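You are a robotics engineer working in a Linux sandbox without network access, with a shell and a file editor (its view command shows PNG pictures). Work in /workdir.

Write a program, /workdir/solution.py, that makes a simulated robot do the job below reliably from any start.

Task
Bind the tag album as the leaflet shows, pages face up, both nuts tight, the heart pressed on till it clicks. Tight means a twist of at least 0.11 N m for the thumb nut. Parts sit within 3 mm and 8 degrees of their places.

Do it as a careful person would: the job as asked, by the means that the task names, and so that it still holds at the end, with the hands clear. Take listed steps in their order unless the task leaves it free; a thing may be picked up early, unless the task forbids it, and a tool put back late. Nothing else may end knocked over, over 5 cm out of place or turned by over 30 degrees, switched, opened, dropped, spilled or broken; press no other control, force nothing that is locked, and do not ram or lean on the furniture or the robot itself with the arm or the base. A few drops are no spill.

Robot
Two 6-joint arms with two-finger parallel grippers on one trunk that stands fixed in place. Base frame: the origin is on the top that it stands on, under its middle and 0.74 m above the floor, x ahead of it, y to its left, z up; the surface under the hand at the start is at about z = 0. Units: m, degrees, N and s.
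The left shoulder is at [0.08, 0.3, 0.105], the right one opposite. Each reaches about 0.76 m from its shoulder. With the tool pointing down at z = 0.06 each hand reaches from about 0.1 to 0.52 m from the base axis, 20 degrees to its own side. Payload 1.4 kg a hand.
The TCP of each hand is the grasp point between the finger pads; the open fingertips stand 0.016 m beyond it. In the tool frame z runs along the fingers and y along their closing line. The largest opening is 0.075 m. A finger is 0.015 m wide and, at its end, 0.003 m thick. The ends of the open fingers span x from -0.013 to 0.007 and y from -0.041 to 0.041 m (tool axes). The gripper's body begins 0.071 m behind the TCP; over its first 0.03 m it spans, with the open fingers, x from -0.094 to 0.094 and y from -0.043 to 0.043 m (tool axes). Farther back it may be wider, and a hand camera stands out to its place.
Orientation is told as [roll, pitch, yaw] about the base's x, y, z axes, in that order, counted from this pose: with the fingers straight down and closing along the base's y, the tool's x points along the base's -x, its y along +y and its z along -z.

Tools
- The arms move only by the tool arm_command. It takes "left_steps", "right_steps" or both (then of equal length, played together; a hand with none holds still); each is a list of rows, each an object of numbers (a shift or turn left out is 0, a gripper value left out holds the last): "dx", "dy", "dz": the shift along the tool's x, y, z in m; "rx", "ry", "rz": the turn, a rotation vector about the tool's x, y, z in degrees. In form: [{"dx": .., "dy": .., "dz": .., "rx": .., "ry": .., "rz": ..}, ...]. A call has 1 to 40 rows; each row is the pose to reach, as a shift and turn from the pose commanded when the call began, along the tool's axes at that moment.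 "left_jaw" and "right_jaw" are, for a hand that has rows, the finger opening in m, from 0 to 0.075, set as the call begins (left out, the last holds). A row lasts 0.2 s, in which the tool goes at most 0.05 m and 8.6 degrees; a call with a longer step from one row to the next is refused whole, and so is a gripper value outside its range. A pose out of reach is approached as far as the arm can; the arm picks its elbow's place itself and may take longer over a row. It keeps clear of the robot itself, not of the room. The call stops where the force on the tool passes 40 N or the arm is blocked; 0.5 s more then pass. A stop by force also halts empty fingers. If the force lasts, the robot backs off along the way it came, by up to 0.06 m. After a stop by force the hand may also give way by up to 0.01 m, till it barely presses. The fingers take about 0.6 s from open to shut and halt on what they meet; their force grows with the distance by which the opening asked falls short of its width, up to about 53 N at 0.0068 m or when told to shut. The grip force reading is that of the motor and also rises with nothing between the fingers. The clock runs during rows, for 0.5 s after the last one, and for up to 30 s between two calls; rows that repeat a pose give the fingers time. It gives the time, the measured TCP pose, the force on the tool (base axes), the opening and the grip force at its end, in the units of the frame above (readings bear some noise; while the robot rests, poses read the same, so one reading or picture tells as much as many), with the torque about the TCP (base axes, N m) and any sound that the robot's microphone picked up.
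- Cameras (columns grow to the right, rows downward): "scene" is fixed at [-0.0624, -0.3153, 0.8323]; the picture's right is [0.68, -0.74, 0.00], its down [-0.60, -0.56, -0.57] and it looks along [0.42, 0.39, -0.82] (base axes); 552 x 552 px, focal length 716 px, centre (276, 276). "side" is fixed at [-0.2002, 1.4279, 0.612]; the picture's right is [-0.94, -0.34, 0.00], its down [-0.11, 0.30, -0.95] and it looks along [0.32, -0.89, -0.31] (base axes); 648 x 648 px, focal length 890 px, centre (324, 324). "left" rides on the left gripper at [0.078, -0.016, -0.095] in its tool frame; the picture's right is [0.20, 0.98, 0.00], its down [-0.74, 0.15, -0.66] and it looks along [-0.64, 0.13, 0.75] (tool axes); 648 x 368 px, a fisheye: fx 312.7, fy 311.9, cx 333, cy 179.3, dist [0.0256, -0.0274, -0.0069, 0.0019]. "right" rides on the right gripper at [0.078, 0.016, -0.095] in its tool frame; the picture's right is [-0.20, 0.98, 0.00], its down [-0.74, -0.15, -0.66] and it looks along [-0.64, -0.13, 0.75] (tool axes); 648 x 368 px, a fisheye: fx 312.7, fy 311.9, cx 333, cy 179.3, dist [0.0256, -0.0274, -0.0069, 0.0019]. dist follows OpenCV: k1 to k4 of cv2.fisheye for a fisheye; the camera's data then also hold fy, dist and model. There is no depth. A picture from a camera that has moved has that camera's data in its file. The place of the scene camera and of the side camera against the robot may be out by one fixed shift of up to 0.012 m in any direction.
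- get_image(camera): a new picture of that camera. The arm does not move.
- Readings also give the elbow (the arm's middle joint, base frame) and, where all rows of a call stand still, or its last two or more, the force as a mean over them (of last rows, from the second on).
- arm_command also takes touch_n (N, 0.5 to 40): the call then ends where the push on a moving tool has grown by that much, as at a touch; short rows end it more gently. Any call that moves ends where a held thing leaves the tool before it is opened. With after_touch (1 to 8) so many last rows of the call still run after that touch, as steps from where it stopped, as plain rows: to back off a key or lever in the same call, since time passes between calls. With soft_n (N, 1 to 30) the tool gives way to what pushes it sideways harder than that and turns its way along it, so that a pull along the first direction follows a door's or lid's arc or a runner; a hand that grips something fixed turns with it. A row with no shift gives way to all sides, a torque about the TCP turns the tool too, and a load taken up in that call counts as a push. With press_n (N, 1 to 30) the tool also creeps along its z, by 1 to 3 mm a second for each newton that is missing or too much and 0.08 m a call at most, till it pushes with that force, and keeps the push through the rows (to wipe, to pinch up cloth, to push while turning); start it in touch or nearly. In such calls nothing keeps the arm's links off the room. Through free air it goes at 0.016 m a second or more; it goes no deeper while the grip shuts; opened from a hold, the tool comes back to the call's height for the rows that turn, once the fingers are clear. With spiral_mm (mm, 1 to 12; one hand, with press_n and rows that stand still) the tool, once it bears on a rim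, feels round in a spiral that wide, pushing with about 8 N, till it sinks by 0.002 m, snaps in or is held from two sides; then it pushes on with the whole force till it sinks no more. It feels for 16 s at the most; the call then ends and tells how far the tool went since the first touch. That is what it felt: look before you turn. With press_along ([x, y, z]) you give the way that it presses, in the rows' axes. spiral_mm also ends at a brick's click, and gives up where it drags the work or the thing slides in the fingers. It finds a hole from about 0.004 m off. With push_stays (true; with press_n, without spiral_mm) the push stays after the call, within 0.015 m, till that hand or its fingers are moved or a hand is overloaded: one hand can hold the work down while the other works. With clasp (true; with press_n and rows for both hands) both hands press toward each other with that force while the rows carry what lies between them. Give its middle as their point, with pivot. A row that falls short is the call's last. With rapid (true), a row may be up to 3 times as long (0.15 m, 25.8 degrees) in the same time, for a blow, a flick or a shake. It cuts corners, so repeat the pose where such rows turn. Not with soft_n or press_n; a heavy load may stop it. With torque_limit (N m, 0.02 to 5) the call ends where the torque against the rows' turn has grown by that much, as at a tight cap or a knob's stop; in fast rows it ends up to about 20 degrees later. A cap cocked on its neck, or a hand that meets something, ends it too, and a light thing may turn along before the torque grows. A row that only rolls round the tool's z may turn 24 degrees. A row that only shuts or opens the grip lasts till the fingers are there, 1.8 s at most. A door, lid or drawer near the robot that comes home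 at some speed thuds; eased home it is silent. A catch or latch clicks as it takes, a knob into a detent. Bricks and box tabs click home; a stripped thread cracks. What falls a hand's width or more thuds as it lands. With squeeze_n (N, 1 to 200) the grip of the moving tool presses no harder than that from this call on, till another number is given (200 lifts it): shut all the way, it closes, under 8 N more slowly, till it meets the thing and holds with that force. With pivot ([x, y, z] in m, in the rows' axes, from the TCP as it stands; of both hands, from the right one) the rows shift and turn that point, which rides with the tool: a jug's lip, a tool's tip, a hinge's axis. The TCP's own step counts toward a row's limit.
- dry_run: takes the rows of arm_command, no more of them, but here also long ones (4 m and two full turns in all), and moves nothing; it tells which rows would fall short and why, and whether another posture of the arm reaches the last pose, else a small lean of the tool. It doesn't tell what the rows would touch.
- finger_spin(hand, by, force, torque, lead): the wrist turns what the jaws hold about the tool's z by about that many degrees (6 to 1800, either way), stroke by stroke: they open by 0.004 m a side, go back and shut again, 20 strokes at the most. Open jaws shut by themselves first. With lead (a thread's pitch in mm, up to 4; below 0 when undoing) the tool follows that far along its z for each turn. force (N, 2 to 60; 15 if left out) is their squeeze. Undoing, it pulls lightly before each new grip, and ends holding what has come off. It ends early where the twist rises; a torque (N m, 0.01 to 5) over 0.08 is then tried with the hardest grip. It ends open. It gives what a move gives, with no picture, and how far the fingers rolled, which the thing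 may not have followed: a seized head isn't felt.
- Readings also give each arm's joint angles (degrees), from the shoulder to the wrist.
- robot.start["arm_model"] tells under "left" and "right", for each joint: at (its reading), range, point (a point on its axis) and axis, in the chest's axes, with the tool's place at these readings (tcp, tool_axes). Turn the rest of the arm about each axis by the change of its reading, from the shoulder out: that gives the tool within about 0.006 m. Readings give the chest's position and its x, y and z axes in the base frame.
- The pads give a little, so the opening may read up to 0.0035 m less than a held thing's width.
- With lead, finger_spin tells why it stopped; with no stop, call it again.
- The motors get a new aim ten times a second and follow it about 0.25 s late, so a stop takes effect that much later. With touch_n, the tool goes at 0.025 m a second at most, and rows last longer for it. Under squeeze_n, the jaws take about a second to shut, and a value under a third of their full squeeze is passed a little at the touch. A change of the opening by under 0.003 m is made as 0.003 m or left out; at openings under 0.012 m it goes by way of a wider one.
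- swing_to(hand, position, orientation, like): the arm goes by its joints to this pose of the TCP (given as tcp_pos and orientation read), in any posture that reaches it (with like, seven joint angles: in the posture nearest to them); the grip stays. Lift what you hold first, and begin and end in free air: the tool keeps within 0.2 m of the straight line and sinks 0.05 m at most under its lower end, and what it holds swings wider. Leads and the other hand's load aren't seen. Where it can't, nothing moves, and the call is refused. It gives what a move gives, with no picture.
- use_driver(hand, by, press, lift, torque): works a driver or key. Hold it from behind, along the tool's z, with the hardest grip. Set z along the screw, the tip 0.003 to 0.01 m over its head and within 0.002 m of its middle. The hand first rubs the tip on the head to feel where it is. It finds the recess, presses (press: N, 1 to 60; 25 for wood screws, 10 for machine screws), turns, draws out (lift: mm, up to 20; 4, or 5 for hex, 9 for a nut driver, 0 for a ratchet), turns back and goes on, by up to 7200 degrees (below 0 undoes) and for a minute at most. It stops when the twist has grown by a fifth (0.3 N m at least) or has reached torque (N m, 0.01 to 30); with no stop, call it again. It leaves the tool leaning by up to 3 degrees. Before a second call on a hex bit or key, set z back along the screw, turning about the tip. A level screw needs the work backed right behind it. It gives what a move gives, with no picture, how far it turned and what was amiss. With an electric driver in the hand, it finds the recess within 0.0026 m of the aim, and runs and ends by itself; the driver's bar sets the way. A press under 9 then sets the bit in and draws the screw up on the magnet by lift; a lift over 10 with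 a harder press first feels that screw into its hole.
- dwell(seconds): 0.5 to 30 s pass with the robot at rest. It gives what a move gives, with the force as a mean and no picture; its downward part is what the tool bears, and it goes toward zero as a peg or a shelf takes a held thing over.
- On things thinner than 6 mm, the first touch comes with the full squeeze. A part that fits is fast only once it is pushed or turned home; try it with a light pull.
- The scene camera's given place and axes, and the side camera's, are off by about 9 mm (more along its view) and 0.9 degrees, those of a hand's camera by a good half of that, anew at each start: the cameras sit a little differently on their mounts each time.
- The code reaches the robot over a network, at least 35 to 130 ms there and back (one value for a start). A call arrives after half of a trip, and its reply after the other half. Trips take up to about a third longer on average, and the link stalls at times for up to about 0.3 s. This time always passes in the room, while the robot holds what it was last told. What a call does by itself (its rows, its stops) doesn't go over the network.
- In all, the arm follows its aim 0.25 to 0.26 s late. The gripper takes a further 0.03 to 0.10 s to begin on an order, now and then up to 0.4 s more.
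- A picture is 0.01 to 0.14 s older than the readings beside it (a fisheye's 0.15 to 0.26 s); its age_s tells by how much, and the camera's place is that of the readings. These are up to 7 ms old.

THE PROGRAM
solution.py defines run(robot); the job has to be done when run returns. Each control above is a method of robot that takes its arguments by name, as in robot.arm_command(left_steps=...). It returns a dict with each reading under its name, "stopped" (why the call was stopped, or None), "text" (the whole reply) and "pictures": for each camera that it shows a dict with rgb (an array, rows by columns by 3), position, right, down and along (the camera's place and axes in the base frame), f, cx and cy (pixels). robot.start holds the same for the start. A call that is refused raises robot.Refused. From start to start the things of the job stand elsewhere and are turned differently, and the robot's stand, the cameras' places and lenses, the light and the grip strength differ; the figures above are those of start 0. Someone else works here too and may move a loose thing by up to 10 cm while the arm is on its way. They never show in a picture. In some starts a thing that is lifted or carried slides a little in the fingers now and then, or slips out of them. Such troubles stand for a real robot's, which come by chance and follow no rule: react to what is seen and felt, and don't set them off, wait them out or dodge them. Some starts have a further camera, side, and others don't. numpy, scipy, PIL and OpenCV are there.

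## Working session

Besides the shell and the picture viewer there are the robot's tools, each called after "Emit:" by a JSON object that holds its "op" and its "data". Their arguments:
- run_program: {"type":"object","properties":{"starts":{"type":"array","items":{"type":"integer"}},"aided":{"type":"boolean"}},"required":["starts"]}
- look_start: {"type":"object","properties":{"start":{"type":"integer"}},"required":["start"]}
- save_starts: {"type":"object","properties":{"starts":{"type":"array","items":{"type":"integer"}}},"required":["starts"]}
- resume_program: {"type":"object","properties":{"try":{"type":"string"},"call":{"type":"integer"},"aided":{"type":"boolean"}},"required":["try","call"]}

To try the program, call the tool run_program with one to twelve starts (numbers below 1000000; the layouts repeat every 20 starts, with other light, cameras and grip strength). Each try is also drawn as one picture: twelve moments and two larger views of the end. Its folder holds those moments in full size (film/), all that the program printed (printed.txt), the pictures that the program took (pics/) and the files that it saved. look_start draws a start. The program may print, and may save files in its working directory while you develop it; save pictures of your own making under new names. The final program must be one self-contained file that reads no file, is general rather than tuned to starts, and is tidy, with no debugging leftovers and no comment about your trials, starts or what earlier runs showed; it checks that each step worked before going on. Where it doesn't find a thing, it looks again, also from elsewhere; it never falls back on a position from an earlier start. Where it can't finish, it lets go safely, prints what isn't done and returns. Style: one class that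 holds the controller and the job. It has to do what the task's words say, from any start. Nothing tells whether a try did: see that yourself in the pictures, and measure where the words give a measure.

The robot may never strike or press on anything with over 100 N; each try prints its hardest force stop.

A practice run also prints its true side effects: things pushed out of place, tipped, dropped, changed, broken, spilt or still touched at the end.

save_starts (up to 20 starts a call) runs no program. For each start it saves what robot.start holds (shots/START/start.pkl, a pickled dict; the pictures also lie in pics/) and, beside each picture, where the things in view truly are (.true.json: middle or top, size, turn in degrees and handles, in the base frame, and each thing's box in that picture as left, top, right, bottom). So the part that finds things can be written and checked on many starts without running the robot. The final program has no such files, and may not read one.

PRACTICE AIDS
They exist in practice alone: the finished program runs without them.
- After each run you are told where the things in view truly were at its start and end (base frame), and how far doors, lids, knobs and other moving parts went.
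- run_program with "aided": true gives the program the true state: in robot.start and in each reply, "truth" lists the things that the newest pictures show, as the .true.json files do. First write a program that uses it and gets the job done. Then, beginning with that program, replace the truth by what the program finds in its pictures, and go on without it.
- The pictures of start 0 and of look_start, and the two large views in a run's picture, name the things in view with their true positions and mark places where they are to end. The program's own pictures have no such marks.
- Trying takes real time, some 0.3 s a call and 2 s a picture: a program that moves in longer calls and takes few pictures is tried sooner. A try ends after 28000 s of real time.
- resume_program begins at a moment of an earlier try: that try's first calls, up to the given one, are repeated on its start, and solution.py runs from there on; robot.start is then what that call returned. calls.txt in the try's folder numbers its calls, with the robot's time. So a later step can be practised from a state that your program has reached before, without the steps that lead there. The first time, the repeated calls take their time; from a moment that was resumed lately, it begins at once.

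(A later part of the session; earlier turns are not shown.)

```bash
cd /workdir; cat src/c_vision.py
```

```text
# -------------------------------------------------------------------- vision

HIDDEN = 1  # face number of what the robot covers in a picture
CAMERA_SIGMA = sigma(12, 12, 3, 3)
GAMMA = 2.

# Three ridges of a finger at eight depths: x, and y outward from the pad.
FINGER_DEPTHS = np.array([16, 14, 6, -4, -12, -30, -48, -58.])
FINGER_RIDGES = np.array([
    [[5.5, 5.8, 5.5, 5.3, 5.7, 5.5, 5.2, 4.3], [2.1, 2.8, 4.5, 6.3, 7.6, 15.4, 23.2, 25.7]],
    [[4.6, 3.8, 3.9, 4.1, 4.9, 6.7, 8, 9], [0, 0, 0, .2, .9, 2, 3.6, 4]],
    [[-1.4, -6.9, -14.1, -23.3, -31, -45.4, -52.4, -56], [0, 0, 0, .4, 1, 1.7, 1, 0]]])


def fingers(opening):
    """Points in the tool's frame, indexed by finger, ridge and depth."""
    return np.array([[np.c_[x, side * (opening / 2 + y), FINGER_DEPTHS] for x, y in FINGER_RIDGES]
                     for side in (-1, 1)])


def make_view(picture):
    """A picture with its colours balanced, its lens, and its camera's pose as read (base frame)."""
    image = picture['rgb'].astype(np.float32)
    soft = cv2.GaussianBlur(image, (0, 0), 2)
    light = soft.mean(2)
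    colourful = np.ptp(soft, axis=2) / (light + 1)
    bright = light >= np.median(light)
    neutral = bright & (colourful <= np.median(colourful[bright]))
    image *= (GREY / np.maximum(np.median(soft[neutral], 0), 1)).astype(np.float32)

    soft = cv2.GaussianBlur(image, (0, 0), 1.2)
    dark = ((soft.max(2) < 85) & (np.ptp(soft, axis=2) < np.minimum(28, 6 + .4 * soft.max(2)))).astype(np.uint8)
    dark = cv2.morphologyEx(dark, cv2.MORPH_CLOSE, np.ones((5, 5)))
    dark = cv2.morphologyEx(dark, cv2.MORPH_OPEN, np.ones((3, 3)))
    _, labels, stats, _ = cv2.connectedComponentsWithStats(dark)
    dark = (stats[labels, cv2.CC_STAT_AREA] > 1500) & (labels > 0)

    pose = np.eye(4)
    pose[:3, :3] = Rotation.from_matrix(np.c_[picture['right'], picture['down'], picture['along']]).as_matrix()
    pose[:3, 3] = np.array(picture['position']) * 1000
    return Record(image=cv2.GaussianBlur(image, (0, 0), .7), size=light.shape, dark=dark, pose=pose,
                  focal=np.array([picture['f'], picture.get('fy', picture['f'])]),
                  centre=np.array([picture['cx'], picture['cy']]), fisheye=picture.get('dist'))


def overhead(x, y, length, width, step):
    """A view from far above on a patch of the board, with step mm to a pixel."""
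    size = (int(width / step) | 1, int(length / step) | 1)
    return Record(size=size, hidden=np.zeros(size, bool), focal=np.full(2, 1e6 / step), fisheye=None,
                  centre=np.array(size[::-1]) // 2, pose=frame(x, y, 1e6, roll=180))


def bulge(view, angle):
    square = np.minimum(angle, 1.3) ** 2
    return 1 + square * np.polyval(view.fisheye[::-1], square)


def project(view, points):
    """Pixels of points given in the camera's frame."""
    if view.fisheye is None:
        scale = 1 / np.maximum(points[:, 2], 10)
    else:
        radius = np.hypot(points[:, 0], points[:, 1]) + 1e-9
        angle = np.arctan2(radius, points[:, 2])
        scale = angle * bulge(view, angle) / radius
    return view.centre + view.focal * points[:, :2] * scale[:, None]


def ground(view, pixels, height):
    """Where the rays of these pixels meet a level plane."""
    flat = (pixels - view.centre) / view.focal
    depth = np.ones(len(flat))
    if view.fisheye is not None:
        angle = radius = norm(flat, axis=1) + 1e-9
        for _ in range(8):
            angle = radius / bulge(view, angle)
        depth = radius / np.tan(angle)
    rays = np.c_[flat, depth] @ view.pose[:3, :3].T
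    return view.pose[:3, 3] + rays * ((height - view.pose[2, 3]) / rays[:, 2:])


def fill(canvas, pixels, value):
    corners = np.round(np.clip(pixels, -4000, 4000) * 16).astype(np.int32)
    cv2.fillPoly(canvas, [corners], int(value), cv2.LINE_8, 4)


def draw(view, things, traced=(), shift=np.eye(4)):
    """Draws the things, lowest first, as a map of numbered faces.

    The traced things are drawn shifted, and their edges are listed as rows:
    the place before the shift, the direction, the face and a weight.
    """
    faces = np.zeros(view.size, np.int32)
    colours, owners, heights, shiny, edges = [DESK, DARK], [None, None], [-11, 0], [True, False], [np.zeros((0, 8))]
    blocks = [(thing, block) for thing in things for block in thing.shape]
    for thing, block in sorted(blocks, key=lambda b: b[0].pose[2, 3] + b[1].high):
        trace = any(thing is other for other in traced)
        seen = inv(view.pose) @ (shift @ thing.pose if trace else thing.pose)

        def paint(pixels, colour):
            fill(faces, pixels, len(colours))
            colours.append(colour)
            owners.append(thing)
            shiny.append(block.shiny)
            heights.append(apply(thing.pose, lift(block.outline, block.high))[:, 2].max())
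            return len(colours) - 1

        def note(start, end, face, weight):
            if trace:
                edges.append(np.c_[apply(thing.pose, (start + end) / 2), (end - start) @ thing.pose[:3, :3].T,
                                   np.full(len(start), face), np.ones(len(start)) * weight])

        top, foot = lift(block.outline, block.high), lift(block.outline, block.low)
        top_pixels, foot_pixels = project(view, apply(seen, top)), project(view, apply(seen, foot))
        after = np.roll(np.arange(len(top)), -1)
        facing = np.cross(inv(seen)[:3, 3] - top, top[after] - top)[:, 2] > 0
        for first in np.flatnonzero(facing & ~np.roll(facing, 1)):
            run = (first + np.arange(np.argmin(np.roll(facing, -first)) + 1)) % len(top)
            side = paint(np.vstack([top_pixels[run], foot_pixels[run[::-1]]]), block.colour * block.shade)
            note(foot[run[:-1]], foot[run[1:]], side, .3 * block.weight)
            note(foot[run[[0]]], top[run[[0]]], side, block.weight)
            note(foot[run[[-1]]], top[run[[-1]]], side, block.weight)
        note(top, top[after], paint(top_pixels, block.colour), block.weight * np.where(facing, .6, 1))
        for outline, colour in block.marks:
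            mark = lift(outline, block.high)
            note(mark, np.roll(mark, -1, 0), paint(project(view, apply(seen, mark)), colour), 1)
    faces[view.hidden] = HIDDEN
    return Record(faces=faces, colours=np.array(colours, float), owners=owners,
                  heights=np.array(heights), shiny=np.array(shiny), edges=np.vstack(edges))


def pick(table, pixels, outside):
    column, row = np.round(pixels).astype(int).T
    inside = (column >= 2) & (column < table.shape[1] - 2) & (row >= 2) & (row < table.shape[0] - 2)
    return np.where(inside, table[row * inside, column * inside], outside)


def normals(view, points, directions):
    """Unit normals, in the picture, of short edges in the camera's frame, and the edges' lengths."""
    span = project(view, points + directions / 2) - project(view, points - directions / 2)
    length = norm(span, axis=1) + 1e-9
    return span[:, ::-1] * [1, -1] / length[:, None], length


def seek_edges(image, pixels, normal, change, reach):
    """Seeks each expected change of colour along its normal. Gives the pixels and their certainty.

    Where gloss or shadow upsets the brightness, the change of tint alone may tell the edge.
    """
    steps = np.arange(-reach - 1, reach + 1.01, .5)
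    profile = 0
    for aside in (-1.2, 0, 1.2):
        start = pixels + aside * normal[:, ::-1] * [-1, 1]
        where = (start[:, None] + steps[:, None] * normal[:, None]).astype(np.float32)
        profile += cv2.remap(image, where, None, cv2.INTER_CUBIC, borderMode=cv2.BORDER_REPLICATE) / 3
    if reach <= 3:  # blur spreads light, not grey values: bright things would seem too large
        level = profile.mean(1, keepdims=True) + 10
        profile = level * (np.maximum(profile + 10, 0) / level) ** GAMMA / GAMMA
    steps, each, found = steps[2:-2], np.arange(len(pixels)), []
    tint = change - change.mean(1, keepdims=True)
    for sought, noise, trust in ((change, 4, 1), (.4 * tint, 1.2, .85 * (norm(tint, axis=1) > 50))):
        size = norm(sought, axis=1) + 1e-9
        slope = np.einsum('nsc,nc->ns', profile[:, 2:] - profile[:, :-2], sought / size[:, None])
        middle = slope[:, 1:-1]
        peaks = (middle >= slope[:, 2:]) & (middle > slope[:, :-2])
        score = peaks * np.minimum(middle, .3 * size[:, None]) * np.exp(-.75 * (steps / reach) ** 2)
        best = score.argmax(1)
        before, peak, after = (slope[each, best + k] for k in range(3))
        offset = steps[best] + np.clip(.25 * (before - after) / np.minimum(before - 2 * peak + after, -1e-6), -1, 1)
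        clear = np.clip((peak / noise - 1) / 5, 0, 1) * np.clip(peak / (.15 * size), 0, 1)
        found.append((offset, trust * (score.max(1) > 0) * clear))
    offset, certainty = np.where(found[0][1] >= found[1][1], *found)
    return pixels + offset[:, None] * normal, certainty


def solve(view, seen, points, pixels, normal, weight, spread, scale, step, rounds=4):
    """The step of the points' frame, seen from the camera, that brings them onto their edges."""
    for _ in range(rounds):
        moved = apply(twist(step), points)
        before = apply(seen, moved)
        shown = project(view, before)
        miss = ((shown - pixels) * normal).sum(1)
        pull = np.stack([((project(view, before + .01 * axis) - shown) * normal).sum(1) * 100
                         for axis in seen[:3, :3].T], 1)
        slope = np.c_[pull, np.cross(moved - step[:3], pull)]
        trust = weight ** 2 / (1 + (miss / scale) ** 2) / scale ** 2
        change = -np.linalg.solve(slope.T @ (slope * trust[:, None]) + np.diag(spread ** -2),
                                  slope.T @ (trust * miss) + step / spread ** 2)
        step = untwist(nudge(twist(step), change))
    return step, miss


def fit(view, things, traced, pivot, spread, reaches):
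    """Shifts the traced things, as one, onto their edges in the picture.

    Gives the shift and, for each of them, how much of its edges agrees and how much is visible.
    """
    step = np.zeros(6)
    for reach in reaches:
        shift = pivot @ twist(step) @ inv(pivot)
        drawing = draw(view, things, traced, shift)
        points, directions, face, weight = np.split(drawing.edges, [3, 6, 7], 1)
        seen = inv(view.pose) @ shift
        pixels = project(view, apply(seen, points))
        normal, length = normals(view, apply(seen, points), directions @ seen[:3, :3].T)
        far_a, a, b, far_b = (pick(drawing.faces, pixels + k * normal, HIDDEN) for k in (-2.8, -1.6, 1.6, 2.8))
        change = drawing.colours[b] - drawing.colours[a]
        weight = weight[:, 0] * np.sqrt(np.minimum(length / 4, 1)) * np.where((a == far_a) & (b == far_b), 1, .4)
        use = ((a == face[:, 0]) != (b == face[:, 0])) & (norm(change, axis=1) > 25) & (weight > 0)
        use &= (np.c_[far_a, a, b, far_b] != HIDDEN).all(1)
        if use.sum() < 6:
            return np.eye(4), np.zeros(len(traced)), np.zeros(len(traced))
        found, certainty = seek_edges(view.image, pixels[use], normal[use], change[use], reach)
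        step, miss = solve(view, inv(view.pose) @ pivot, apply(inv(pivot), points[use]), found, normal[use],
                           weight[use] * certainty, spread, reach / 4, step)
    owned = np.array([[drawing.owners[int(number)] is thing for number in face[use, 0]] for thing in traced])
    agree = weight[use] * certainty * (abs(miss) < 1)
    mirrored = drawing.shiny[a[use]] & drawing.shiny[b[use]]  # brass may match its own reflections or the desk
    return pivot @ twist(step) @ inv(pivot), owned @ agree, owned @ np.where(mirrored, agree, weight[use])


def looks_like(view, others, part):
    """Whether the picture's colours, brightness aside, are those of a part in its place, not of what is behind it."""
    front, behind = draw(view, others + [part]), draw(view, others)
    mine = np.array([owner is part for owner in front.owners])[front.faces]
    if not mine.any():
        return False
    seen, meant, rival = (colours / (colours.sum(1, keepdims=True) + 20) for colours in
                          (view.image[mine], front.colours[front.faces[mine]], behind.colours[behind.faces[mine]]))
    miss = np.median(norm(seen - meant, axis=1))
    return miss < min(part.hue_play, np.median(norm(seen - rival, axis=1)) + .02)


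def lacks_holes(view, things, part):
    """Whether the picture is not dark where a part's holes should show."""
    drawing, light = draw(view, things), view.image.mean(2)
    mine = np.array([owner is part for owner in drawing.owners])
    hole, whole = (light[faces[drawing.faces]] for faces in (mine & (drawing.colours == DARK).all(1), mine))
    return len(hole) > 0 and np.percentile(hole, 30) > .8 * np.median(whole)


def doubles(view, things, part):
    """Whether, in a picture, a part would mostly cover one of these things that is of its own kind."""
    drawing = draw(view, things)
    kin = np.array([owner is not None and owner.shape is part.shape for owner in drawing.owners])
    mine = draw(view, [part]).faces > HIDDEN
    return kin[drawing.faces][mine].sum() > .4 * mine.sum()


def contrasts(image, blur):
    """Brightness and two colour differences, for matching patches."""
    red, green, blue = cv2.split(cv2.GaussianBlur(image.astype(np.float32), (0, 0), blur))
    return np.dstack([(red + green + blue) / 3, red - green, red - blue])


def fit_patches(view, things, reach=40, half=15):
    """A rough shift of all things onto the picture, from matching patches of their drawing."""
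    drawing = draw(view, things)
    expected = contrasts(drawing.colours[drawing.faces], 1.3)
    image = np.pad(contrasts(view.image, 1), ((reach, reach), (reach, reach), (0, 0)), mode='edge')
    free = cv2.erode((~view.hidden).astype(np.uint8), np.ones((2 * half + 5,) * 2), borderValue=0)
    corners = free * sum(cv2.cornerMinEigenVal(layer, 2 * half - 7) for layer in cv2.split(expected))
    pairs = []
    while len(pairs) < 50 and corners.max() > 5:
        _, _, _, (x, y) = cv2.minMaxLoc(corners)
        cv2.circle(corners, (x, y), 18, 0, -1)
        scores = cv2.matchTemplate(image[y - half:y + half + 2 * reach + 1, x - half:x + half + 2 * reach + 1],
                                   expected[y - half:y + half + 1, x - half:x + half + 1], cv2.TM_CCOEFF_NORMED)
        _, score, _, (u, v) = cv2.minMaxLoc(scores)
        if score > .55:
            pairs.append((x, y, x + u - reach, y + v - reach))
    if len(pairs) < 4:
        return np.eye(4)
    drawn, found = np.split(np.array(pairs, float), 2, 1)
    points = apply(inv(view.pose), ground(view, drawn, SEAT + 2))

    def match(chosen, weight, scale, step):
        twice = np.repeat(chosen, 2)
        return solve(view, np.eye(4), points[twice], found[twice], np.tile(np.eye(2), (len(chosen), 1)),
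                     np.full(len(twice), weight), CAMERA_SIGMA, scale, step)[0]

    def support(step):
        return (1 / (16 + norm(project(view, apply(twist(step), points)) - found, axis=1) ** 2)).sum()

    random = np.random.default_rng(0)
    guesses = [match(random.choice(len(points), 3, replace=False), 30., 60, np.zeros(6)) for _ in range(30)]
    return view.pose @ twist(match(np.arange(len(points)), 1., 2.5, max(guesses, key=support))) @ inv(view.pose)


def grain(image):
    """The directions of a picture's edges, whichever side is the brighter, and nearly regardless of contrast."""
    soft = cv2.GaussianBlur(image.astype(np.float32), (0, 0), .6)
    across, down = (cv2.Scharr(soft, -1, *order) / 32 for order in ((1, 0), (0, 1)))
    field = np.dstack([(across ** 2 - down ** 2).sum(2), 2 * (across * down).sum(2)])
    return field / ((across ** 2 + down ** 2).sum(2, keepdims=True) + 50)


def flatten(view, area, height):
    """The pixels of a picture that show an overhead area at this height."""
    grid = np.indices(area.size)[::-1].reshape(2, -1).T
    return project(view, apply(inv(view.pose), ground(area, grid, height)))


def spot(view, shape, rest, headings, others, area, by_edges=False, count=4):
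    """The likeliest poses of a shape that lies, like rest, anywhere in an overhead area.

    It is sought by its colours where the other things leave the picture free, or by edges that are none of theirs.
    """
    pixels = flatten(view, area, rest[2, 3] + shape[-1].high - 2)
    faces = draw(view, others).faces.astype(np.uint16)
    covered = cv2.dilate(faces, np.ones((5, 5))) != cv2.erode(faces, np.ones((5, 5))) if by_edges else faces > 0
    free = pick(cv2.dilate((covered | view.hidden).astype(np.uint8), np.ones((3, 3))), pixels, 1).reshape(area.size) == 0
    if not free.any():
        return []
    image = cv2.remap(view.image, pixels.astype(np.float32).reshape(*area.size, 2), None, cv2.INTER_LINEAR)
    if by_edges:
        image = cv2.GaussianBlur(grain(image) * free[..., None], (0, 0), 1)
    else:
        image[~free] = np.median(image[free], 0)
        image = contrasts(image, 1)
        image += np.random.default_rng(0).normal(0, 6, image.shape).astype(np.float32)  # blank places match nothing
    best, turned = np.full(area.size, -1, np.float32), np.zeros(area.size)
    for yaw in headings:
        pose = frame(yaw=yaw) @ rest
        extent = 2 * np.max([abs(apply(pose, lift(b.outline, b.high))).max(0) for b in shape], 0) + 14
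        drawing = draw(overhead(0, 0, *extent[:2], 1e6 / area.focal[0]), [Record(shape=shape, pose=pose)])
        drawing.colours[0] = GREY
        pattern = drawing.colours[drawing.faces]
        pattern = cv2.GaussianBlur(grain(pattern), (0, 0), 1) if by_edges else contrasts(pattern, 1)
        margin = [(side // 2, side // 2) for side in pattern.shape]
        padded = np.pad(image, margin[:2] + [(0, 0)], mode='constant' if by_edges else 'edge')
        if by_edges:
            score = 2 * cv2.matchTemplate(padded, pattern, cv2.TM_CCORR) / (pattern ** 2).sum()
        else:
            score = cv2.matchTemplate(padded, pattern, cv2.TM_CCOEFF_NORMED)
        turned[score > best] = yaw
        best = np.maximum(best, score)
    poses = []
    while len(poses) < count and best.max() > .3:
        _, _, _, (u, v) = cv2.minMaxLoc(best)
        cv2.circle(best, (u, v), 8, -1, -1)
        poses.append(frame(*ground(area, np.array([[u, v]]), 0)[0, :2], 0, turned[v, u]) @ rest)
    return poses


def draw_fingers(view, ridges):
    """A map of what the fingers cover, from their ridges in the camera's frame."""
    shadow = np.zeros(view.size, np.uint8)
    for finger, k in product(ridges, range(len(FINGER_DEPTHS) - 1)):
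        hull = cv2.convexHull(project(view, finger[:, k:k + 2].reshape(-1, 3)).astype(np.float32))
        fill(shadow, hull[:, 0], 1)
    return shadow


def hide_hand(view, mount, opening):
    """Marks as hidden the fingers, and whatever is dark below their roots or at the rim of the lens."""
    ridges = apply(inv(mount), fingers(opening))
    row, column = np.indices(view.size)
    body = row > project(view, ridges[:, 0, -2])[:, 1].min()
    rim = np.hypot(column - view.centre[0], row - view.centre[1]) > view.focal[0]
    view.hidden = cv2.dilate(draw_fingers(view, ridges) | (view.dark & (body | rim)), np.ones((7, 7))) > 0


def fit_fingers(view, mount, opening):
    """The camera's true pose on the tool, from the fingers' outline, and the share that agrees."""
    ridges = apply(inv(mount), fingers(opening))
    shares = np.linspace(.1, .9, 5)[:, None, None, None, None]
    along = np.diff(ridges, axis=2)
    tips = np.roll(ridges[:, :, :1], 1, 1) - ridges[:, :, :1]
    points = np.vstack([(ridges[:, :, :-1] + shares * along).reshape(-1, 3),
                        (ridges[:, :, :1] + shares[1::2] * tips).reshape(-1, 3)])
    directions = np.vstack([along.reshape(-1, 3)] * 5 + [tips.reshape(-1, 3)] * 2) / 5
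    outline = cv2.GaussianBlur(np.where(view.dark, 40, 170).astype(np.float32), (0, 0), 1.5)
    step, share = np.zeros(6), 0.
    for reach in (28, 20, 12, 6, 4, 2.5, 2):
        seen = twist(step)
        shadow = draw_fingers(view, apply(seen, ridges))
        pixels = project(view, apply(seen, points))
        normal, length = normals(view, apply(seen, points), directions @ seen[:3, :3].T)
        a, b = (pick(shadow, pixels + k * normal, 0) for k in (-1.3, 1.3))
        normal[b > a] *= -1
        use = (a != b) & (pixels[:, 1] < .8 * view.size[0])
        image = np.dstack([outline] * 3) if reach > 6 else view.image
        found, certainty = seek_edges(image, pixels[use], normal[use], np.full((use.sum(), 3), 130.), reach)
        step, miss = solve(view, np.eye(4), points[use], found, normal[use],
                           certainty * np.sqrt(np.minimum(length[use] / 16, .25)),
                           sigma(3, 7, .35, .35), reach / 4, step)
        share = np.mean(certainty * (abs(miss) < 1))
    return mount @ inv(twist(step)), share
```

```bash
cd /workdir; cat src/d_arm.py; sed -n 1,400p src/e_job.py
```

```text
# ---------------------------------------------------------------- kinematics

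JOINTS = [0, 1, 3, 4, 5, 6]  # the third of the seven readings is no joint

# How far the truth may lie from the readings: by offsets of the joints, of the
# tool and of the shoulder, and by the sag of four joints for each N m.
ERROR_SIGMA = np.r_[np.radians([2] * 6), sigma(4, 4, 1.2, 1.2), sigma(12, 8, 1.2, 2), [.01] * 4]


def make_chain(model, chest):
    axes = np.array(model['axis'])[JOINTS] @ chest[:3, :3].T
    tool = np.eye(4)
    tool[:3, :3] = Rotation.from_matrix(np.transpose(model['tool_axes'])).as_matrix()
    tool[:3, 3] = np.array(model['tcp']) * 1000
    return Record(axes=axes / norm(axes, axis=1)[:, None], tool=chest @ tool,
                  points=apply(chest, np.array(model['point'])[JOINTS] * 1000),
                  at=np.radians(model['at'])[JOINTS], limits=np.radians(model['range'])[JOINTS])


def forward(chain, joints):
    """The tool's pose in the base frame, how each joint moves it, and where the joints are."""
    pose, axes, points = np.eye(4), [], []
    for axis, point, angle in zip(chain.axes, chain.points, joints - chain.at):
        axes.append(pose[:3, :3] @ axis)
        points.append(apply(pose, point))
        turn = twist(np.r_[0, 0, 0, axis * angle])
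        turn[:3, 3] = point - turn[:3, :3] @ point
        pose = pose @ turn
    pose = pose @ chain.tool
    return pose, np.c_[np.cross(axes, pose[:3, 3] - points), axes].T, np.array(points)


def inverse(chain, pose):
    """The elbow-up joint angles for a pose in the base frame, or None. Limits are not checked."""
    joints = chain.at.copy()
    outward = pose[:3, 3] - chain.points[0]
    joints[0] = np.arctan2(outward[1], outward[0]) * chain.axes[0, 2]
    joints[5] += heading(pose @ inv(forward(chain, joints)[0])) * np.pi / 180 * np.sign(chain.axes[5, 2])
    for _ in range(25):
        reached, jacobian, _ = forward(chain, joints)
        miss = gap(reached, pose)
        if norm(miss[:3]) < .05 and norm(miss[3:]) < 1e-3:
            return (joints + np.pi) % (2 * np.pi) - np.pi
        change = np.linalg.lstsq(jacobian, miss, rcond=None)[0]
        joints += change / max(1, abs(change).max() / .4)
    return None


def leeway(chain, joints):
    """Degrees to the nearest limit of a joint. A nearly straight elbow counts as a limit."""
    if joints is None:
        return -180
    room = np.degrees(np.minimum(joints - chain.limits[:, 0], chain.limits[:, 1] - joints))
    return min(room.min(), np.degrees(joints[2]) - 15)


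def error_terms(chain, joints):
    """How each source of error listed in ERROR_SIGMA nudges the true tool from where it is read."""
    pose, jacobian, points = forward(chain, joints)
    masses = [((points[1] + points[2]) / 2, 1.2, 1), ((points[2] + points[3]) / 2, 1., 2),
              (points[4], .4, 3), (apply(pose, [0, 0, -120]), .9, 5)]
    loads = [sum(np.cross(place - points[k], [0, 0, -.00981 * mass]) @ jacobian[3:, k]
                 for place, mass, link in masses if link >= k) for k in range(1, 5)]
    shoulder = np.eye(6)
    shoulder[:3, 3:] = np.cross(np.eye(3), pose[:3, 3] - points[0]).T
    return np.c_[jacobian, np.kron(np.eye(2), pose[:3, :3]), shoulder, jacobian[:, 1:5] * loads]


# ------------------------------------------------------------------- the job

TIP = 17.  # how far the fingertips stand beyond the TCP
TRAVEL_HEIGHT = 100.  # of an empty hand's TCP, in the base frame
CLEARANCE = 13.  # under a load
OPEN_BY = (16, 9)  # how much wider than a part the fingers open to take it, if there is room and if not
SQUEEZE = 15  # N
PRESS = 30  # N, at the most, on the heart
SHAKE = (.9, -.8, .7, -.6, .5, -.42, .34, -.26, .18, -.1, 0, 0, 0)  # degrees; lets the joints' friction go
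DIPS = [(0, 0), (-.4, 0), (-.3, 1), (-.3, -1), (0, -1.8), (0, 1.8), (.6, 0), (-1.1, 0),  # offsets on the posts
        (-.9, .9), (-.9, -.9), (.5, .9), (.5, -.9), (0, 0)]
OPEN_PLACES = [frame(x, y) for x, y in product((45, 15, 75), (-85, 85, -115, 115))]  # to lay a part by
TRIES = 12  # for each step
FAR = (20, 14, 10, 6, 3, 2, 2)  # reaches of a fit, in pixels, for a part that may be well off
GUIDED = sigma(.5, 5, 6, .5)  # how a part may lie that the posts or the slot hold in place
THREADED = sigma(.45, 5, .5, .01)  # and a nut on its post
TIGHT = (.2, .14)  # N m beyond a free nut's twist: the aim, and the least that will do; 0.11 is asked for
JOINT_LAG = np.radians([.2, .35, .3, .3, .15, .1])  # by which friction holds moving joints back


def hand_points(opening):
    """Points on the fingers and on the front of the gripper and its camera, in the tool's frame."""
    ridges = fingers(opening) + [0, 0, TIP - FINGER_DEPTHS[0]]
    shares = np.linspace(0, 1, 5)[:, None, None, None, None]
    rings = ridges + shares * (np.roll(ridges, 1, 1) - ridges)
    skin = rings[..., :-1, :] + shares[..., None] * np.diff(rings, axis=3)
    body = list(product(np.linspace(-96, 110, 12), np.linspace(-46, 46, 5), [-70]))
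    return np.vstack([skin.reshape(-1, 3), body])


def grips(headings, depth, leans=(0,), shifts=(0,), middle=0.):
    """Poses of the tool on a part, plainest first, with the fingertips at a depth over its foot."""
    poses, hand = [], hand_points(0)
    for lean, shift, yaw in sorted(product(leans, shifts, headings), key=lambda g: 2 * abs(g[0]) + abs(g[1])):
        turned = frame(0, 0, 0, yaw, lean) @ DOWN
        pad = apply(turned, [0, 0, TIP - 3])
        poses.append(frame(middle - pad[0], shift - pad[1], depth - apply(turned, hand)[:, 2].min()) @ turned)
    return poses


def free_grips(part, start, choice, opening, height):
    """Those grips, numbered and deepest first, that still get a hold when raised clear of the things around."""
    hand, free = np.vstack([hand_points(wide) for wide in np.linspace(opening, min(opening, part.width + 3), 3)]), []
    for number, grip in enumerate(choice):
        points = apply(start @ grip, hand)
        rise = max(0, .6 + (height(points) - points[:, 2]).max())
        if rise < part.play:
            free.append((round(rise), number, inv(start) @ raised(start, rise) @ grip))
    return [entry[1:] for entry in sorted(free)]


def either_way(*values):
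    return [0] + [sign * value for value, sign in product(values, (-1, 1))]


def make_part(name, shape, pose, width, marks, **traits):
    """A loose part. It has grips to fit it with, and spare grips to take it to one of its stands."""
    usual = dict(rest=np.eye(4),  # how it lies on a level top
                 headings=range(-180, 180, 10),  # at which it is sought
                 rolls=(),  # by which it may lean sideways on something
                 spread=sigma(4, 2, 2, 5),  # how far it may be from where it is expected
                 slide=sigma(1.5, 1.5, 3, 2),  # how far it may slide in the fingers
                 hue_play=.15,  # how far its colour may seem off
                 blur=0,  # a slide that is too small to tell
                 play=3,  # how much higher than planned it may be gripped
                 glimpsed=False,  # whether it has only been seen from afar
                 likely=[],  # poses that it may have fallen into
                 missed=[])  # poses at which it turned out not to be
    return Record(name=name, shape=shape, pose=pose, width=width, marks=marks, **{**usual, **traits})


def make_strips():
    """The last strip is held by its upper half: the fingers may not reach under it on the stack."""
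    shape, leans = strip_shape(), either_way(12, 24)
    stands = [place @ frame(yaw=yaw) for yaw, place in product((0, 180), STRIP_SEATS)]
    stands += [place @ frame(yaw=yaw) for yaw, place in product((0, 180, 90, -90), OPEN_PLACES)]
    return [make_part('spine strip', shape, seat, 16, POSTS * [0, 1, 0], headings=range(-90, 90, 5), play=2.5 - depth,
                      rolls=(-50, -25, 25, 50),
                      grips=grips((90, -90), depth, leans, either_way(14)),
                      spare=grips((90, -90), depth, leans, either_way(14, 28, 42)), stands=stands)
            for seat, depth in zip(STRIP_SEATS, (-2.5, -2.5, -2.5, .5))]


def make_sheets():
    choice = grips((90, -90), -2, either_way(12, 24), either_way(20, 38))
    traits = dict(play=3.8, grips=choice, spare=choice,
                  stands=[seat @ frame(yaw=yaw) for yaw, seat in product((0, 90, -90, 180), SHEET_SEATS)])
    shapes = {name + ' page': sheet_shape(colour, 3.5, tag_marks(tags)) for name, (colour, tags) in PAGES.items()}
    shapes['front cover'] = sheet_shape(KRAFT, COVER_LABEL, [(put(box(5.7, 9.2), *SLOT), DARK)])
    return [make_part(name, shape, seat, 56, POSTS, **traits) for (name, shape), seat in zip(shapes.items(), SHEET_SEATS)]


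def make_nuts():
    around, shape = range(-180, 180, 30), nut_shape()
    traits = dict(headings=[0], spread=sigma(4, .4, 1, .01), slide=sigma(.4, 1.5, 1, .01), blur=.8,
                  grips=grips(around, 3), spare=grips(around, 3, (0, -12, -24)),
                  stands=[place @ frame(yaw=yaw) for place, yaw in product(OPEN_PLACES, either_way(90))])
    return [make_part('thumb nut', shape, None, 20, np.zeros((1, 3)), twists=[], started=False, **traits) for _ in POSTS]


def make_heart():
    return make_part('heart', heart_shape(), None, 28, np.array([[0, 3.5, -PEG], [0, -3.5, -PEG]]),
                     rest=HEART_REST, spread=sigma(4, .5, 2, 12), slide=sigma(.6, 1.2, 3, 2), blur=1, hue_play=.25,
                     grips=grips((0, 180), 2, either_way(13, 26), middle=5),
                     spare=grips((0, 180), 2, either_way(13, 26, 39), middle=5),
                     stands=[place @ frame(yaw=yaw) @ HEART_REST
                             for place, yaw in product(OPEN_PLACES, either_way(45, 90))])


def paced(poses, stride):
    """Rows through these poses, eased in and out, at most a stride apart."""
    steps = [gap(a, b) for a, b in zip(poses, poses[1:])]
    marks = np.cumsum([0] + [max(norm(s[:3]) / stride, np.degrees(norm(s[3:])) / 7.5, 1e-3) for s in steps])
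    count = int(np.ceil(marks[-1] * np.pi / 2))
    places = np.interp(marks[-1] * (1 - np.cos(np.arange(1, count) * np.pi / count)) / 2, marks, range(len(poses)))
    return [nudge(poses[int(place)], steps[int(place)] * (place % 1)) for place in places] + poses[-1:]


def shaken(pose, size):
    """Rows that rock the tool about its TCP, less and less."""
    axis = pose[:3, :3] @ [1, 1, 0] + [0, 0, 1.5]
    return [nudge(pose, np.r_[0, 0, 0, axis * np.radians(angle * size)]) for angle in SHAKE]


def misfit(part, goal):
    """How far the part's holes or its peg lie beside those of the goal, and how far above them."""
    miss = apply(part.pose, part.marks) - apply(goal, part.marks)
    return norm(miss[:, :2], axis=1).max(), miss[abs(miss[:, 2]).argmax(), 2]


def hangs(part):
    """How high the higher of a flat part's holes is."""
    return apply(part.pose, part.marks)[:, 2].max()


def footprint(part, margin):
    """A grid over the part's ground plan and a margin around it."""
    half = np.max([abs(block.outline).max(0) for block in part.shape], 0) + margin
    return lift(np.array(list(product(*(np.linspace(-side, side, int(side / 2) + 2) for side in half)))), 0)


def dropped(part, plan, height):
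    """The pose in which a part comes to rest over a place of the ground plan, given the height of things."""
    patch = footprint(part, -3)
    x, y, z = linprog([0, 0, 1], -patch - [0, 0, 1], -height(apply(plan, patch)), bounds=(None, None)).x
    return plan @ frame(z=z, pitch=-np.degrees(np.arctan(x)), roll=np.degrees(np.arctan(y))) @ part.rest


class Setback(Exception):
    """A step has not worked."""


def posture(arm, read):
    joints = inverse(arm.chain, read)
    if joints is None:
        raise Setback('a place is out of reach')
    return joints


class AlbumBinder:
    """Holds the robot, what is known of the kit, and the steps of the job."""

    def __init__(self, robot):
        self.robot = robot
        chest = frame(*np.array(robot.start['chest position']) * 1000)
        chest[:3, :3] = np.transpose(robot.start['chest axes'])
        self.arms = [Record(name=name, side=side, chain=make_chain(robot.start['arm_model'][name], chest),
                            mount=None, held=None, grip=None, source=None, engaged=None, parked=False,
                            sightings=[], errors=np.zeros(len(ERROR_SIGMA)), free_twists=[.07] * 5)
                     for name, side in (('left', 1), ('right', -1))]
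        self.take_readings(robot.start)
        for arm in self.arms:
            arm.aim = arm.read
        self.origin = None  # the board's pose in the base frame
        self.clicked = False

        self.board = Record(shape=board_shape(), pose=np.eye(4))
        self.nest = Record(shape=nest_shape(), pose=NEST)
        self.fixed = [self.board, self.nest, Record(shape=fittings_shape(), pose=np.eye(4))]
        self.back = Record(shape=sheet_shape(KRAFT, 3.5, tag_marks(PAGES['green'][1]), False), pose=NEST)
        self.posts = Record(shape=posts_shape(), pose=NEST)
        self.strips, self.sheets, self.nuts, self.heart = make_strips(), make_sheets(), make_nuts(), make_heart()
        self.cover = self.sheets[-1]
        self.things = [*self.fixed, self.back, self.posts, *self.strips, *self.sheets, *self.nuts, self.heart]

    # ---- where the hands are

    def take_readings(self, reply):
        for arm in self.arms:
            roll, pitch, yaw = reply[arm.name + '_orientation']
            arm.read = frame(*np.array(reply[arm.name + '_tcp_pos']) * 1000, yaw, pitch, roll) @ DOWN
            arm.joints = np.radians(reply[arm.name + '_joint angles'])[JOINTS]
            arm.opening = reply[arm.name + '_gripper_width'] * 1000

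    def learn(self, arm, tool):
        """Learns from a sighting of the tool how the arm's readings err."""
        terms, error = error_terms(arm.chain, arm.joints), gap(arm.read, self.origin @ tool)
        arm.sightings.append(Record(joints=arm.joints, terms=terms, error=error))
        noise = sigma(.7, .5, .15, .2)
        slopes = np.vstack([seen.terms / noise[:, None] for seen in arm.sightings])
        errors = np.concatenate([seen.error / noise for seen in arm.sightings])
        arm.errors = np.linalg.solve(slopes.T @ slopes + np.diag(ERROR_SIGMA ** -2), slopes.T @ errors)

    def reading_error(self, arm, joints):
        """The learnt error, and near the last sighting also what that left unexplained."""
        error = error_terms(arm.chain, joints) @ arm.errors
        for last in arm.sightings[-1:]:
            nearness = np.exp(-norm(np.degrees(joints - last.joints) / 40) ** 2)
            error += nearness * (last.error - last.terms @ arm.errors)
        return error

    def tool(self, arm):
        """Where the tool truly is."""
        return inv(self.origin) @ nudge(arm.read, self.reading_error(arm, arm.joints))

    def as_read(self, arm, tool):
        """What the readings will be with the tool truly at this pose."""
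        true = self.origin @ tool
        read = nudge(true, -self.reading_error(arm, arm.joints))
        for _ in range(2):
            read = nudge(true, -self.reading_error(arm, posture(arm, read)))
        return read

    # ---- moving

    @staticmethod
    def rows(arm, poses):
        """The poses as steps from the aim. Turns go on past half a circle."""
        steps = [np.zeros(6)]
        for pose in poses:
            step = untwist(inv(arm.aim) @ pose) * np.repeat([.001, 180 / np.pi], 3)
            if norm(step[3:] - steps[-1][3:]) > 180:
                step[3:] *= 1 - 360 / norm(step[3:])
            steps.append(step)
        return {arm.name + '_steps': [dict(zip(('dx', 'dy', 'dz', 'rx', 'ry', 'rz'), s.tolist())) for s in steps[1:]]}

    def command(self, arm, poses, opening=None, **options):
        """Runs through poses given as readings. Gives the last reply."""
        if opening is not None:
            options[arm.name + '_jaw'] = min(opening, 75) / 1000
        arm.parked = False
        for first in range(0, len(poses), 40):
            some = poses[first:first + 40]
            reply = self.robot.arm_command(**self.rows(arm, some), **options)
            self.take_readings(reply)
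            self.clicked |= any(sound in (reply.get('heard') or '') for sound in ('snap', 'click'))
            if reply['stopped']:
                arm.aim = arm.read
                break
            arm.aim = some[-1]
        return reply

    def over(self, arm, read):
        """A pose at travel height over this one, leaning outward as far as reach demands."""
        pose = raised(read, max(0, TRAVEL_HEIGHT - read[2, 3]))
        outward = (read[:3, 3] - arm.chain.points[0]) * [1, 1, 0]
        axis = np.cross(outward, [0, 0, 1]) / norm(outward)
        for lean in range(0, 40, 4):
            leaning = nudge(pose, np.r_[0, 0, 0, axis * np.radians(lean)])
            if leeway(arm.chain, inverse(arm.chain, leaning)) > 2:
                return leaning
        raise Setback('a place is out of reach')

    def route(self, arm, read):
        """Poses up from where the hand is, across by the joints, and down to a pose."""
        start, end = (posture(arm, self.over(arm, pose)) for pose in (arm.aim, read))
        across = [forward(arm.chain, joints)[0] for joints in np.linspace(start, end, 10)]
        return [arm.aim, *(raised(pose, max(0, TRAVEL_HEIGHT - pose[2, 3])) for pose in across), read]

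    def settle(self, arm, poses, shake, opening=None, free=True):
        """Runs through the poses and rocks to rest. In free air, the next move makes up for what it ends short."""
        reply = self.command(arm, poses + shaken(poses[-1], shake), opening)
        if reply['stopped']:
            raise Setback(f"the {arm.name} arm was stopped: {reply['stopped']}")
        short = gap(arm.aim, arm.read)
        arm.aim = nudge(arm.aim, free * short * (1 if norm(short[:3]) > 2.5 else .5))

    def travel(self, arm, read, opening=None):
        """Takes the tool over the kit to a pose given as a reading."""
        self.settle(arm, paced(self.route(arm, read), 36), .8, opening)

    def carry(self, arm, tool):
        """Takes the tool to a true pose, with its load a finger's width over whatever lies on the way."""
        read, height = self.as_read(arm, tool), self.terrain(arm.held, 12)
        load = np.vstack([hand_points(arm.held.width), apply(inv(arm.grip), footprint(arm.held, 0))])
        poses, needs = [], []
        for joints in np.linspace(posture(arm, arm.aim), posture(arm, read), 40):
            poses.append(forward(arm.chain, joints)[0])
            points = apply(inv(self.origin) @ nudge(poses[-1], self.reading_error(arm, joints)), load)
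            needs.append(poses[-1][2, 3] + CLEARANCE + (np.maximum(height(points), NUT_HEIGHT) - points[:, 2]).max())
        places = np.array(poses)[:, :2, 3]
        levels = [np.max(needs - norm(places - place, axis=1)) for place in places]
        across = [raised(pose, level - pose[2, 3]) for pose, level in zip(poses, levels)]
        self.settle(arm, paced([arm.aim, *across, read], 20), .8)

    def approach(self, arm, tool, stride):
        return paced([arm.aim, self.as_read(arm, tool)], stride)

    def move(self, arm, tool, shake=1., stride=8):
        """Takes the tool straight to a true pose near by."""
        self.settle(arm, self.approach(arm, tool, stride), shake)

    def guide(self, arm, goal, stride=2):
        """Takes the held part straight to a pose where it may touch something, and looks."""
        self.settle(arm, self.approach(arm, goal @ arm.grip, stride), .6, free=False)
        self.look(arm)

    def push(self, arm):
        """Presses straight down, ever harder, till it clicks, and lets up."""
        start = arm.aim
        for depth in np.arange(3, 6 + 2 * PRESS, 3):
            reply = self.command(arm, shaken(raised(start, -depth), .4))
            if self.clicked or reply['stopped'] or reply[arm.name + '_force'][2] > PRESS:
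                break
        self.command(arm, paced([arm.aim, start], 6))

    def park(self, arm):
        if not arm.parked:
            self.travel(arm, frame(270, 390 * arm.side, 165, 15 * arm.side, -12) @ DOWN)
            arm.parked = True

    def clear_for(self, arm):
        for other in self.arms:
            if other is not arm:
                self.park(other)

    # ---- seeing

    def known(self, *without):
        return [t for t in self.things if t.pose is not None and not any(t is other for other in without)]

    def picture(self, arm):
        """A view from the arm's camera. The first clear one also tells how the camera sits on the tool."""
        view = make_view(self.robot.get_image(camera=arm.name)['pictures'][arm.name])
        if arm.mount is None:
            mount, share = fit_fingers(view, inv(arm.read) @ view.pose, arm.opening)
            if share < .6:
                raise Setback(f'the {arm.name} camera does not show the fingers clearly')
            arm.mount = mount
        hide_hand(view, arm.mount, arm.opening)
        return view

    def locate(self, arm, view, near, unsure=None):
        """Corrects the view's pose by the things at rest, of which one may have been moved. Tells if it worked."""
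        def settle_on(pose):
            view.pose = pose
            if arm.held:
                arm.held.pose = pose @ inv(arm.mount) @ inv(arm.grip)

        resting, expected, fixed = self.known(arm.held, unsure), view.pose, len(self.fixed)
        for rough in (False, True) if near else (True,):
            settle_on(expected)
            if rough:
                settle_on(inv(fit_patches(view, resting)) @ expected)
            spread = CAMERA_SIGMA if rough else sigma(3, 3, .6, .6)
            shift, agree, visible = fit(view, self.known(), resting, view.pose, spread, (7, 4, 2.5, 2))
            trusted = np.arange(len(resting)) != fixed + np.argmax(visible[fixed:] - 1.8 * agree[fixed:])
            if (agree[trusted].sum() > max(17, .55 * visible[trusted].sum())
                    and agree[:fixed].sum() > .4 * visible[:fixed].sum() - 4):
                settle_on(inv(shift) @ view.pose)
                return True
        settle_on(expected)
        return False

    def look(self, arm, unsure=None):
        """A picture that tells where the tool is, and how a held part sits in it."""
        view = self.picture(arm)
        view.pose = self.tool(arm) @ arm.mount
        if arm.held and arm.opening < arm.held.width - 6:
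            raise Setback(f'the {arm.held.name} is not in the fingers')
        if not self.locate(arm, view, len(arm.sightings) > 1, unsure):
            raise Setback(f'the {arm.name} camera cannot make out the kit')
        self.learn(arm, view.pose @ inv(arm.mount))
        if arm.held:
            self.check_grip(arm, view)
        return view

    def check_grip(self, arm, view):
        """Sees whether the held part has slid. A small part's distance from the camera tells little."""
        part, expected = arm.held, arm.held.pose
        if not (self.follow(view, part) or self.refit(view, part, .3 * part.slide, (3, 2), .35)):
            raise Setback(f'the {part.name} has shifted in the fingers')
        slid, ray = gap(expected, part.pose), expected[:3, 3] - view.pose[:3, 3]
        if norm(np.cross(slid[:3], ray)) / norm(ray) + 12 * norm(slid[3:]) < part.blur:
            part.pose = expected
        arm.grip = inv(part.pose) @ view.pose @ inv(arm.mount)

    def refit(self, view, part, spread, reaches=(10, 6, 3, 2, 2), least=.55):
        """Corrects a part's pose by the picture. Gives the share of its edges that agree, if it is there."""
        shift, (agree,), (visible,) = fit(view, self.known(), [part], part.pose, spread, reaches)
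        if agree < least * max(visible, 14):
            return 0
        part.pose = shift @ part.pose
        return agree / visible

    def follow(self, view, part):
        """Like refit, for a part that may have slid or tipped."""
        return self.refit(view, part, part.slide, (5, 3, 2, 2)) or self.refit(view, part, 3.3 * part.slide, FAR)
```

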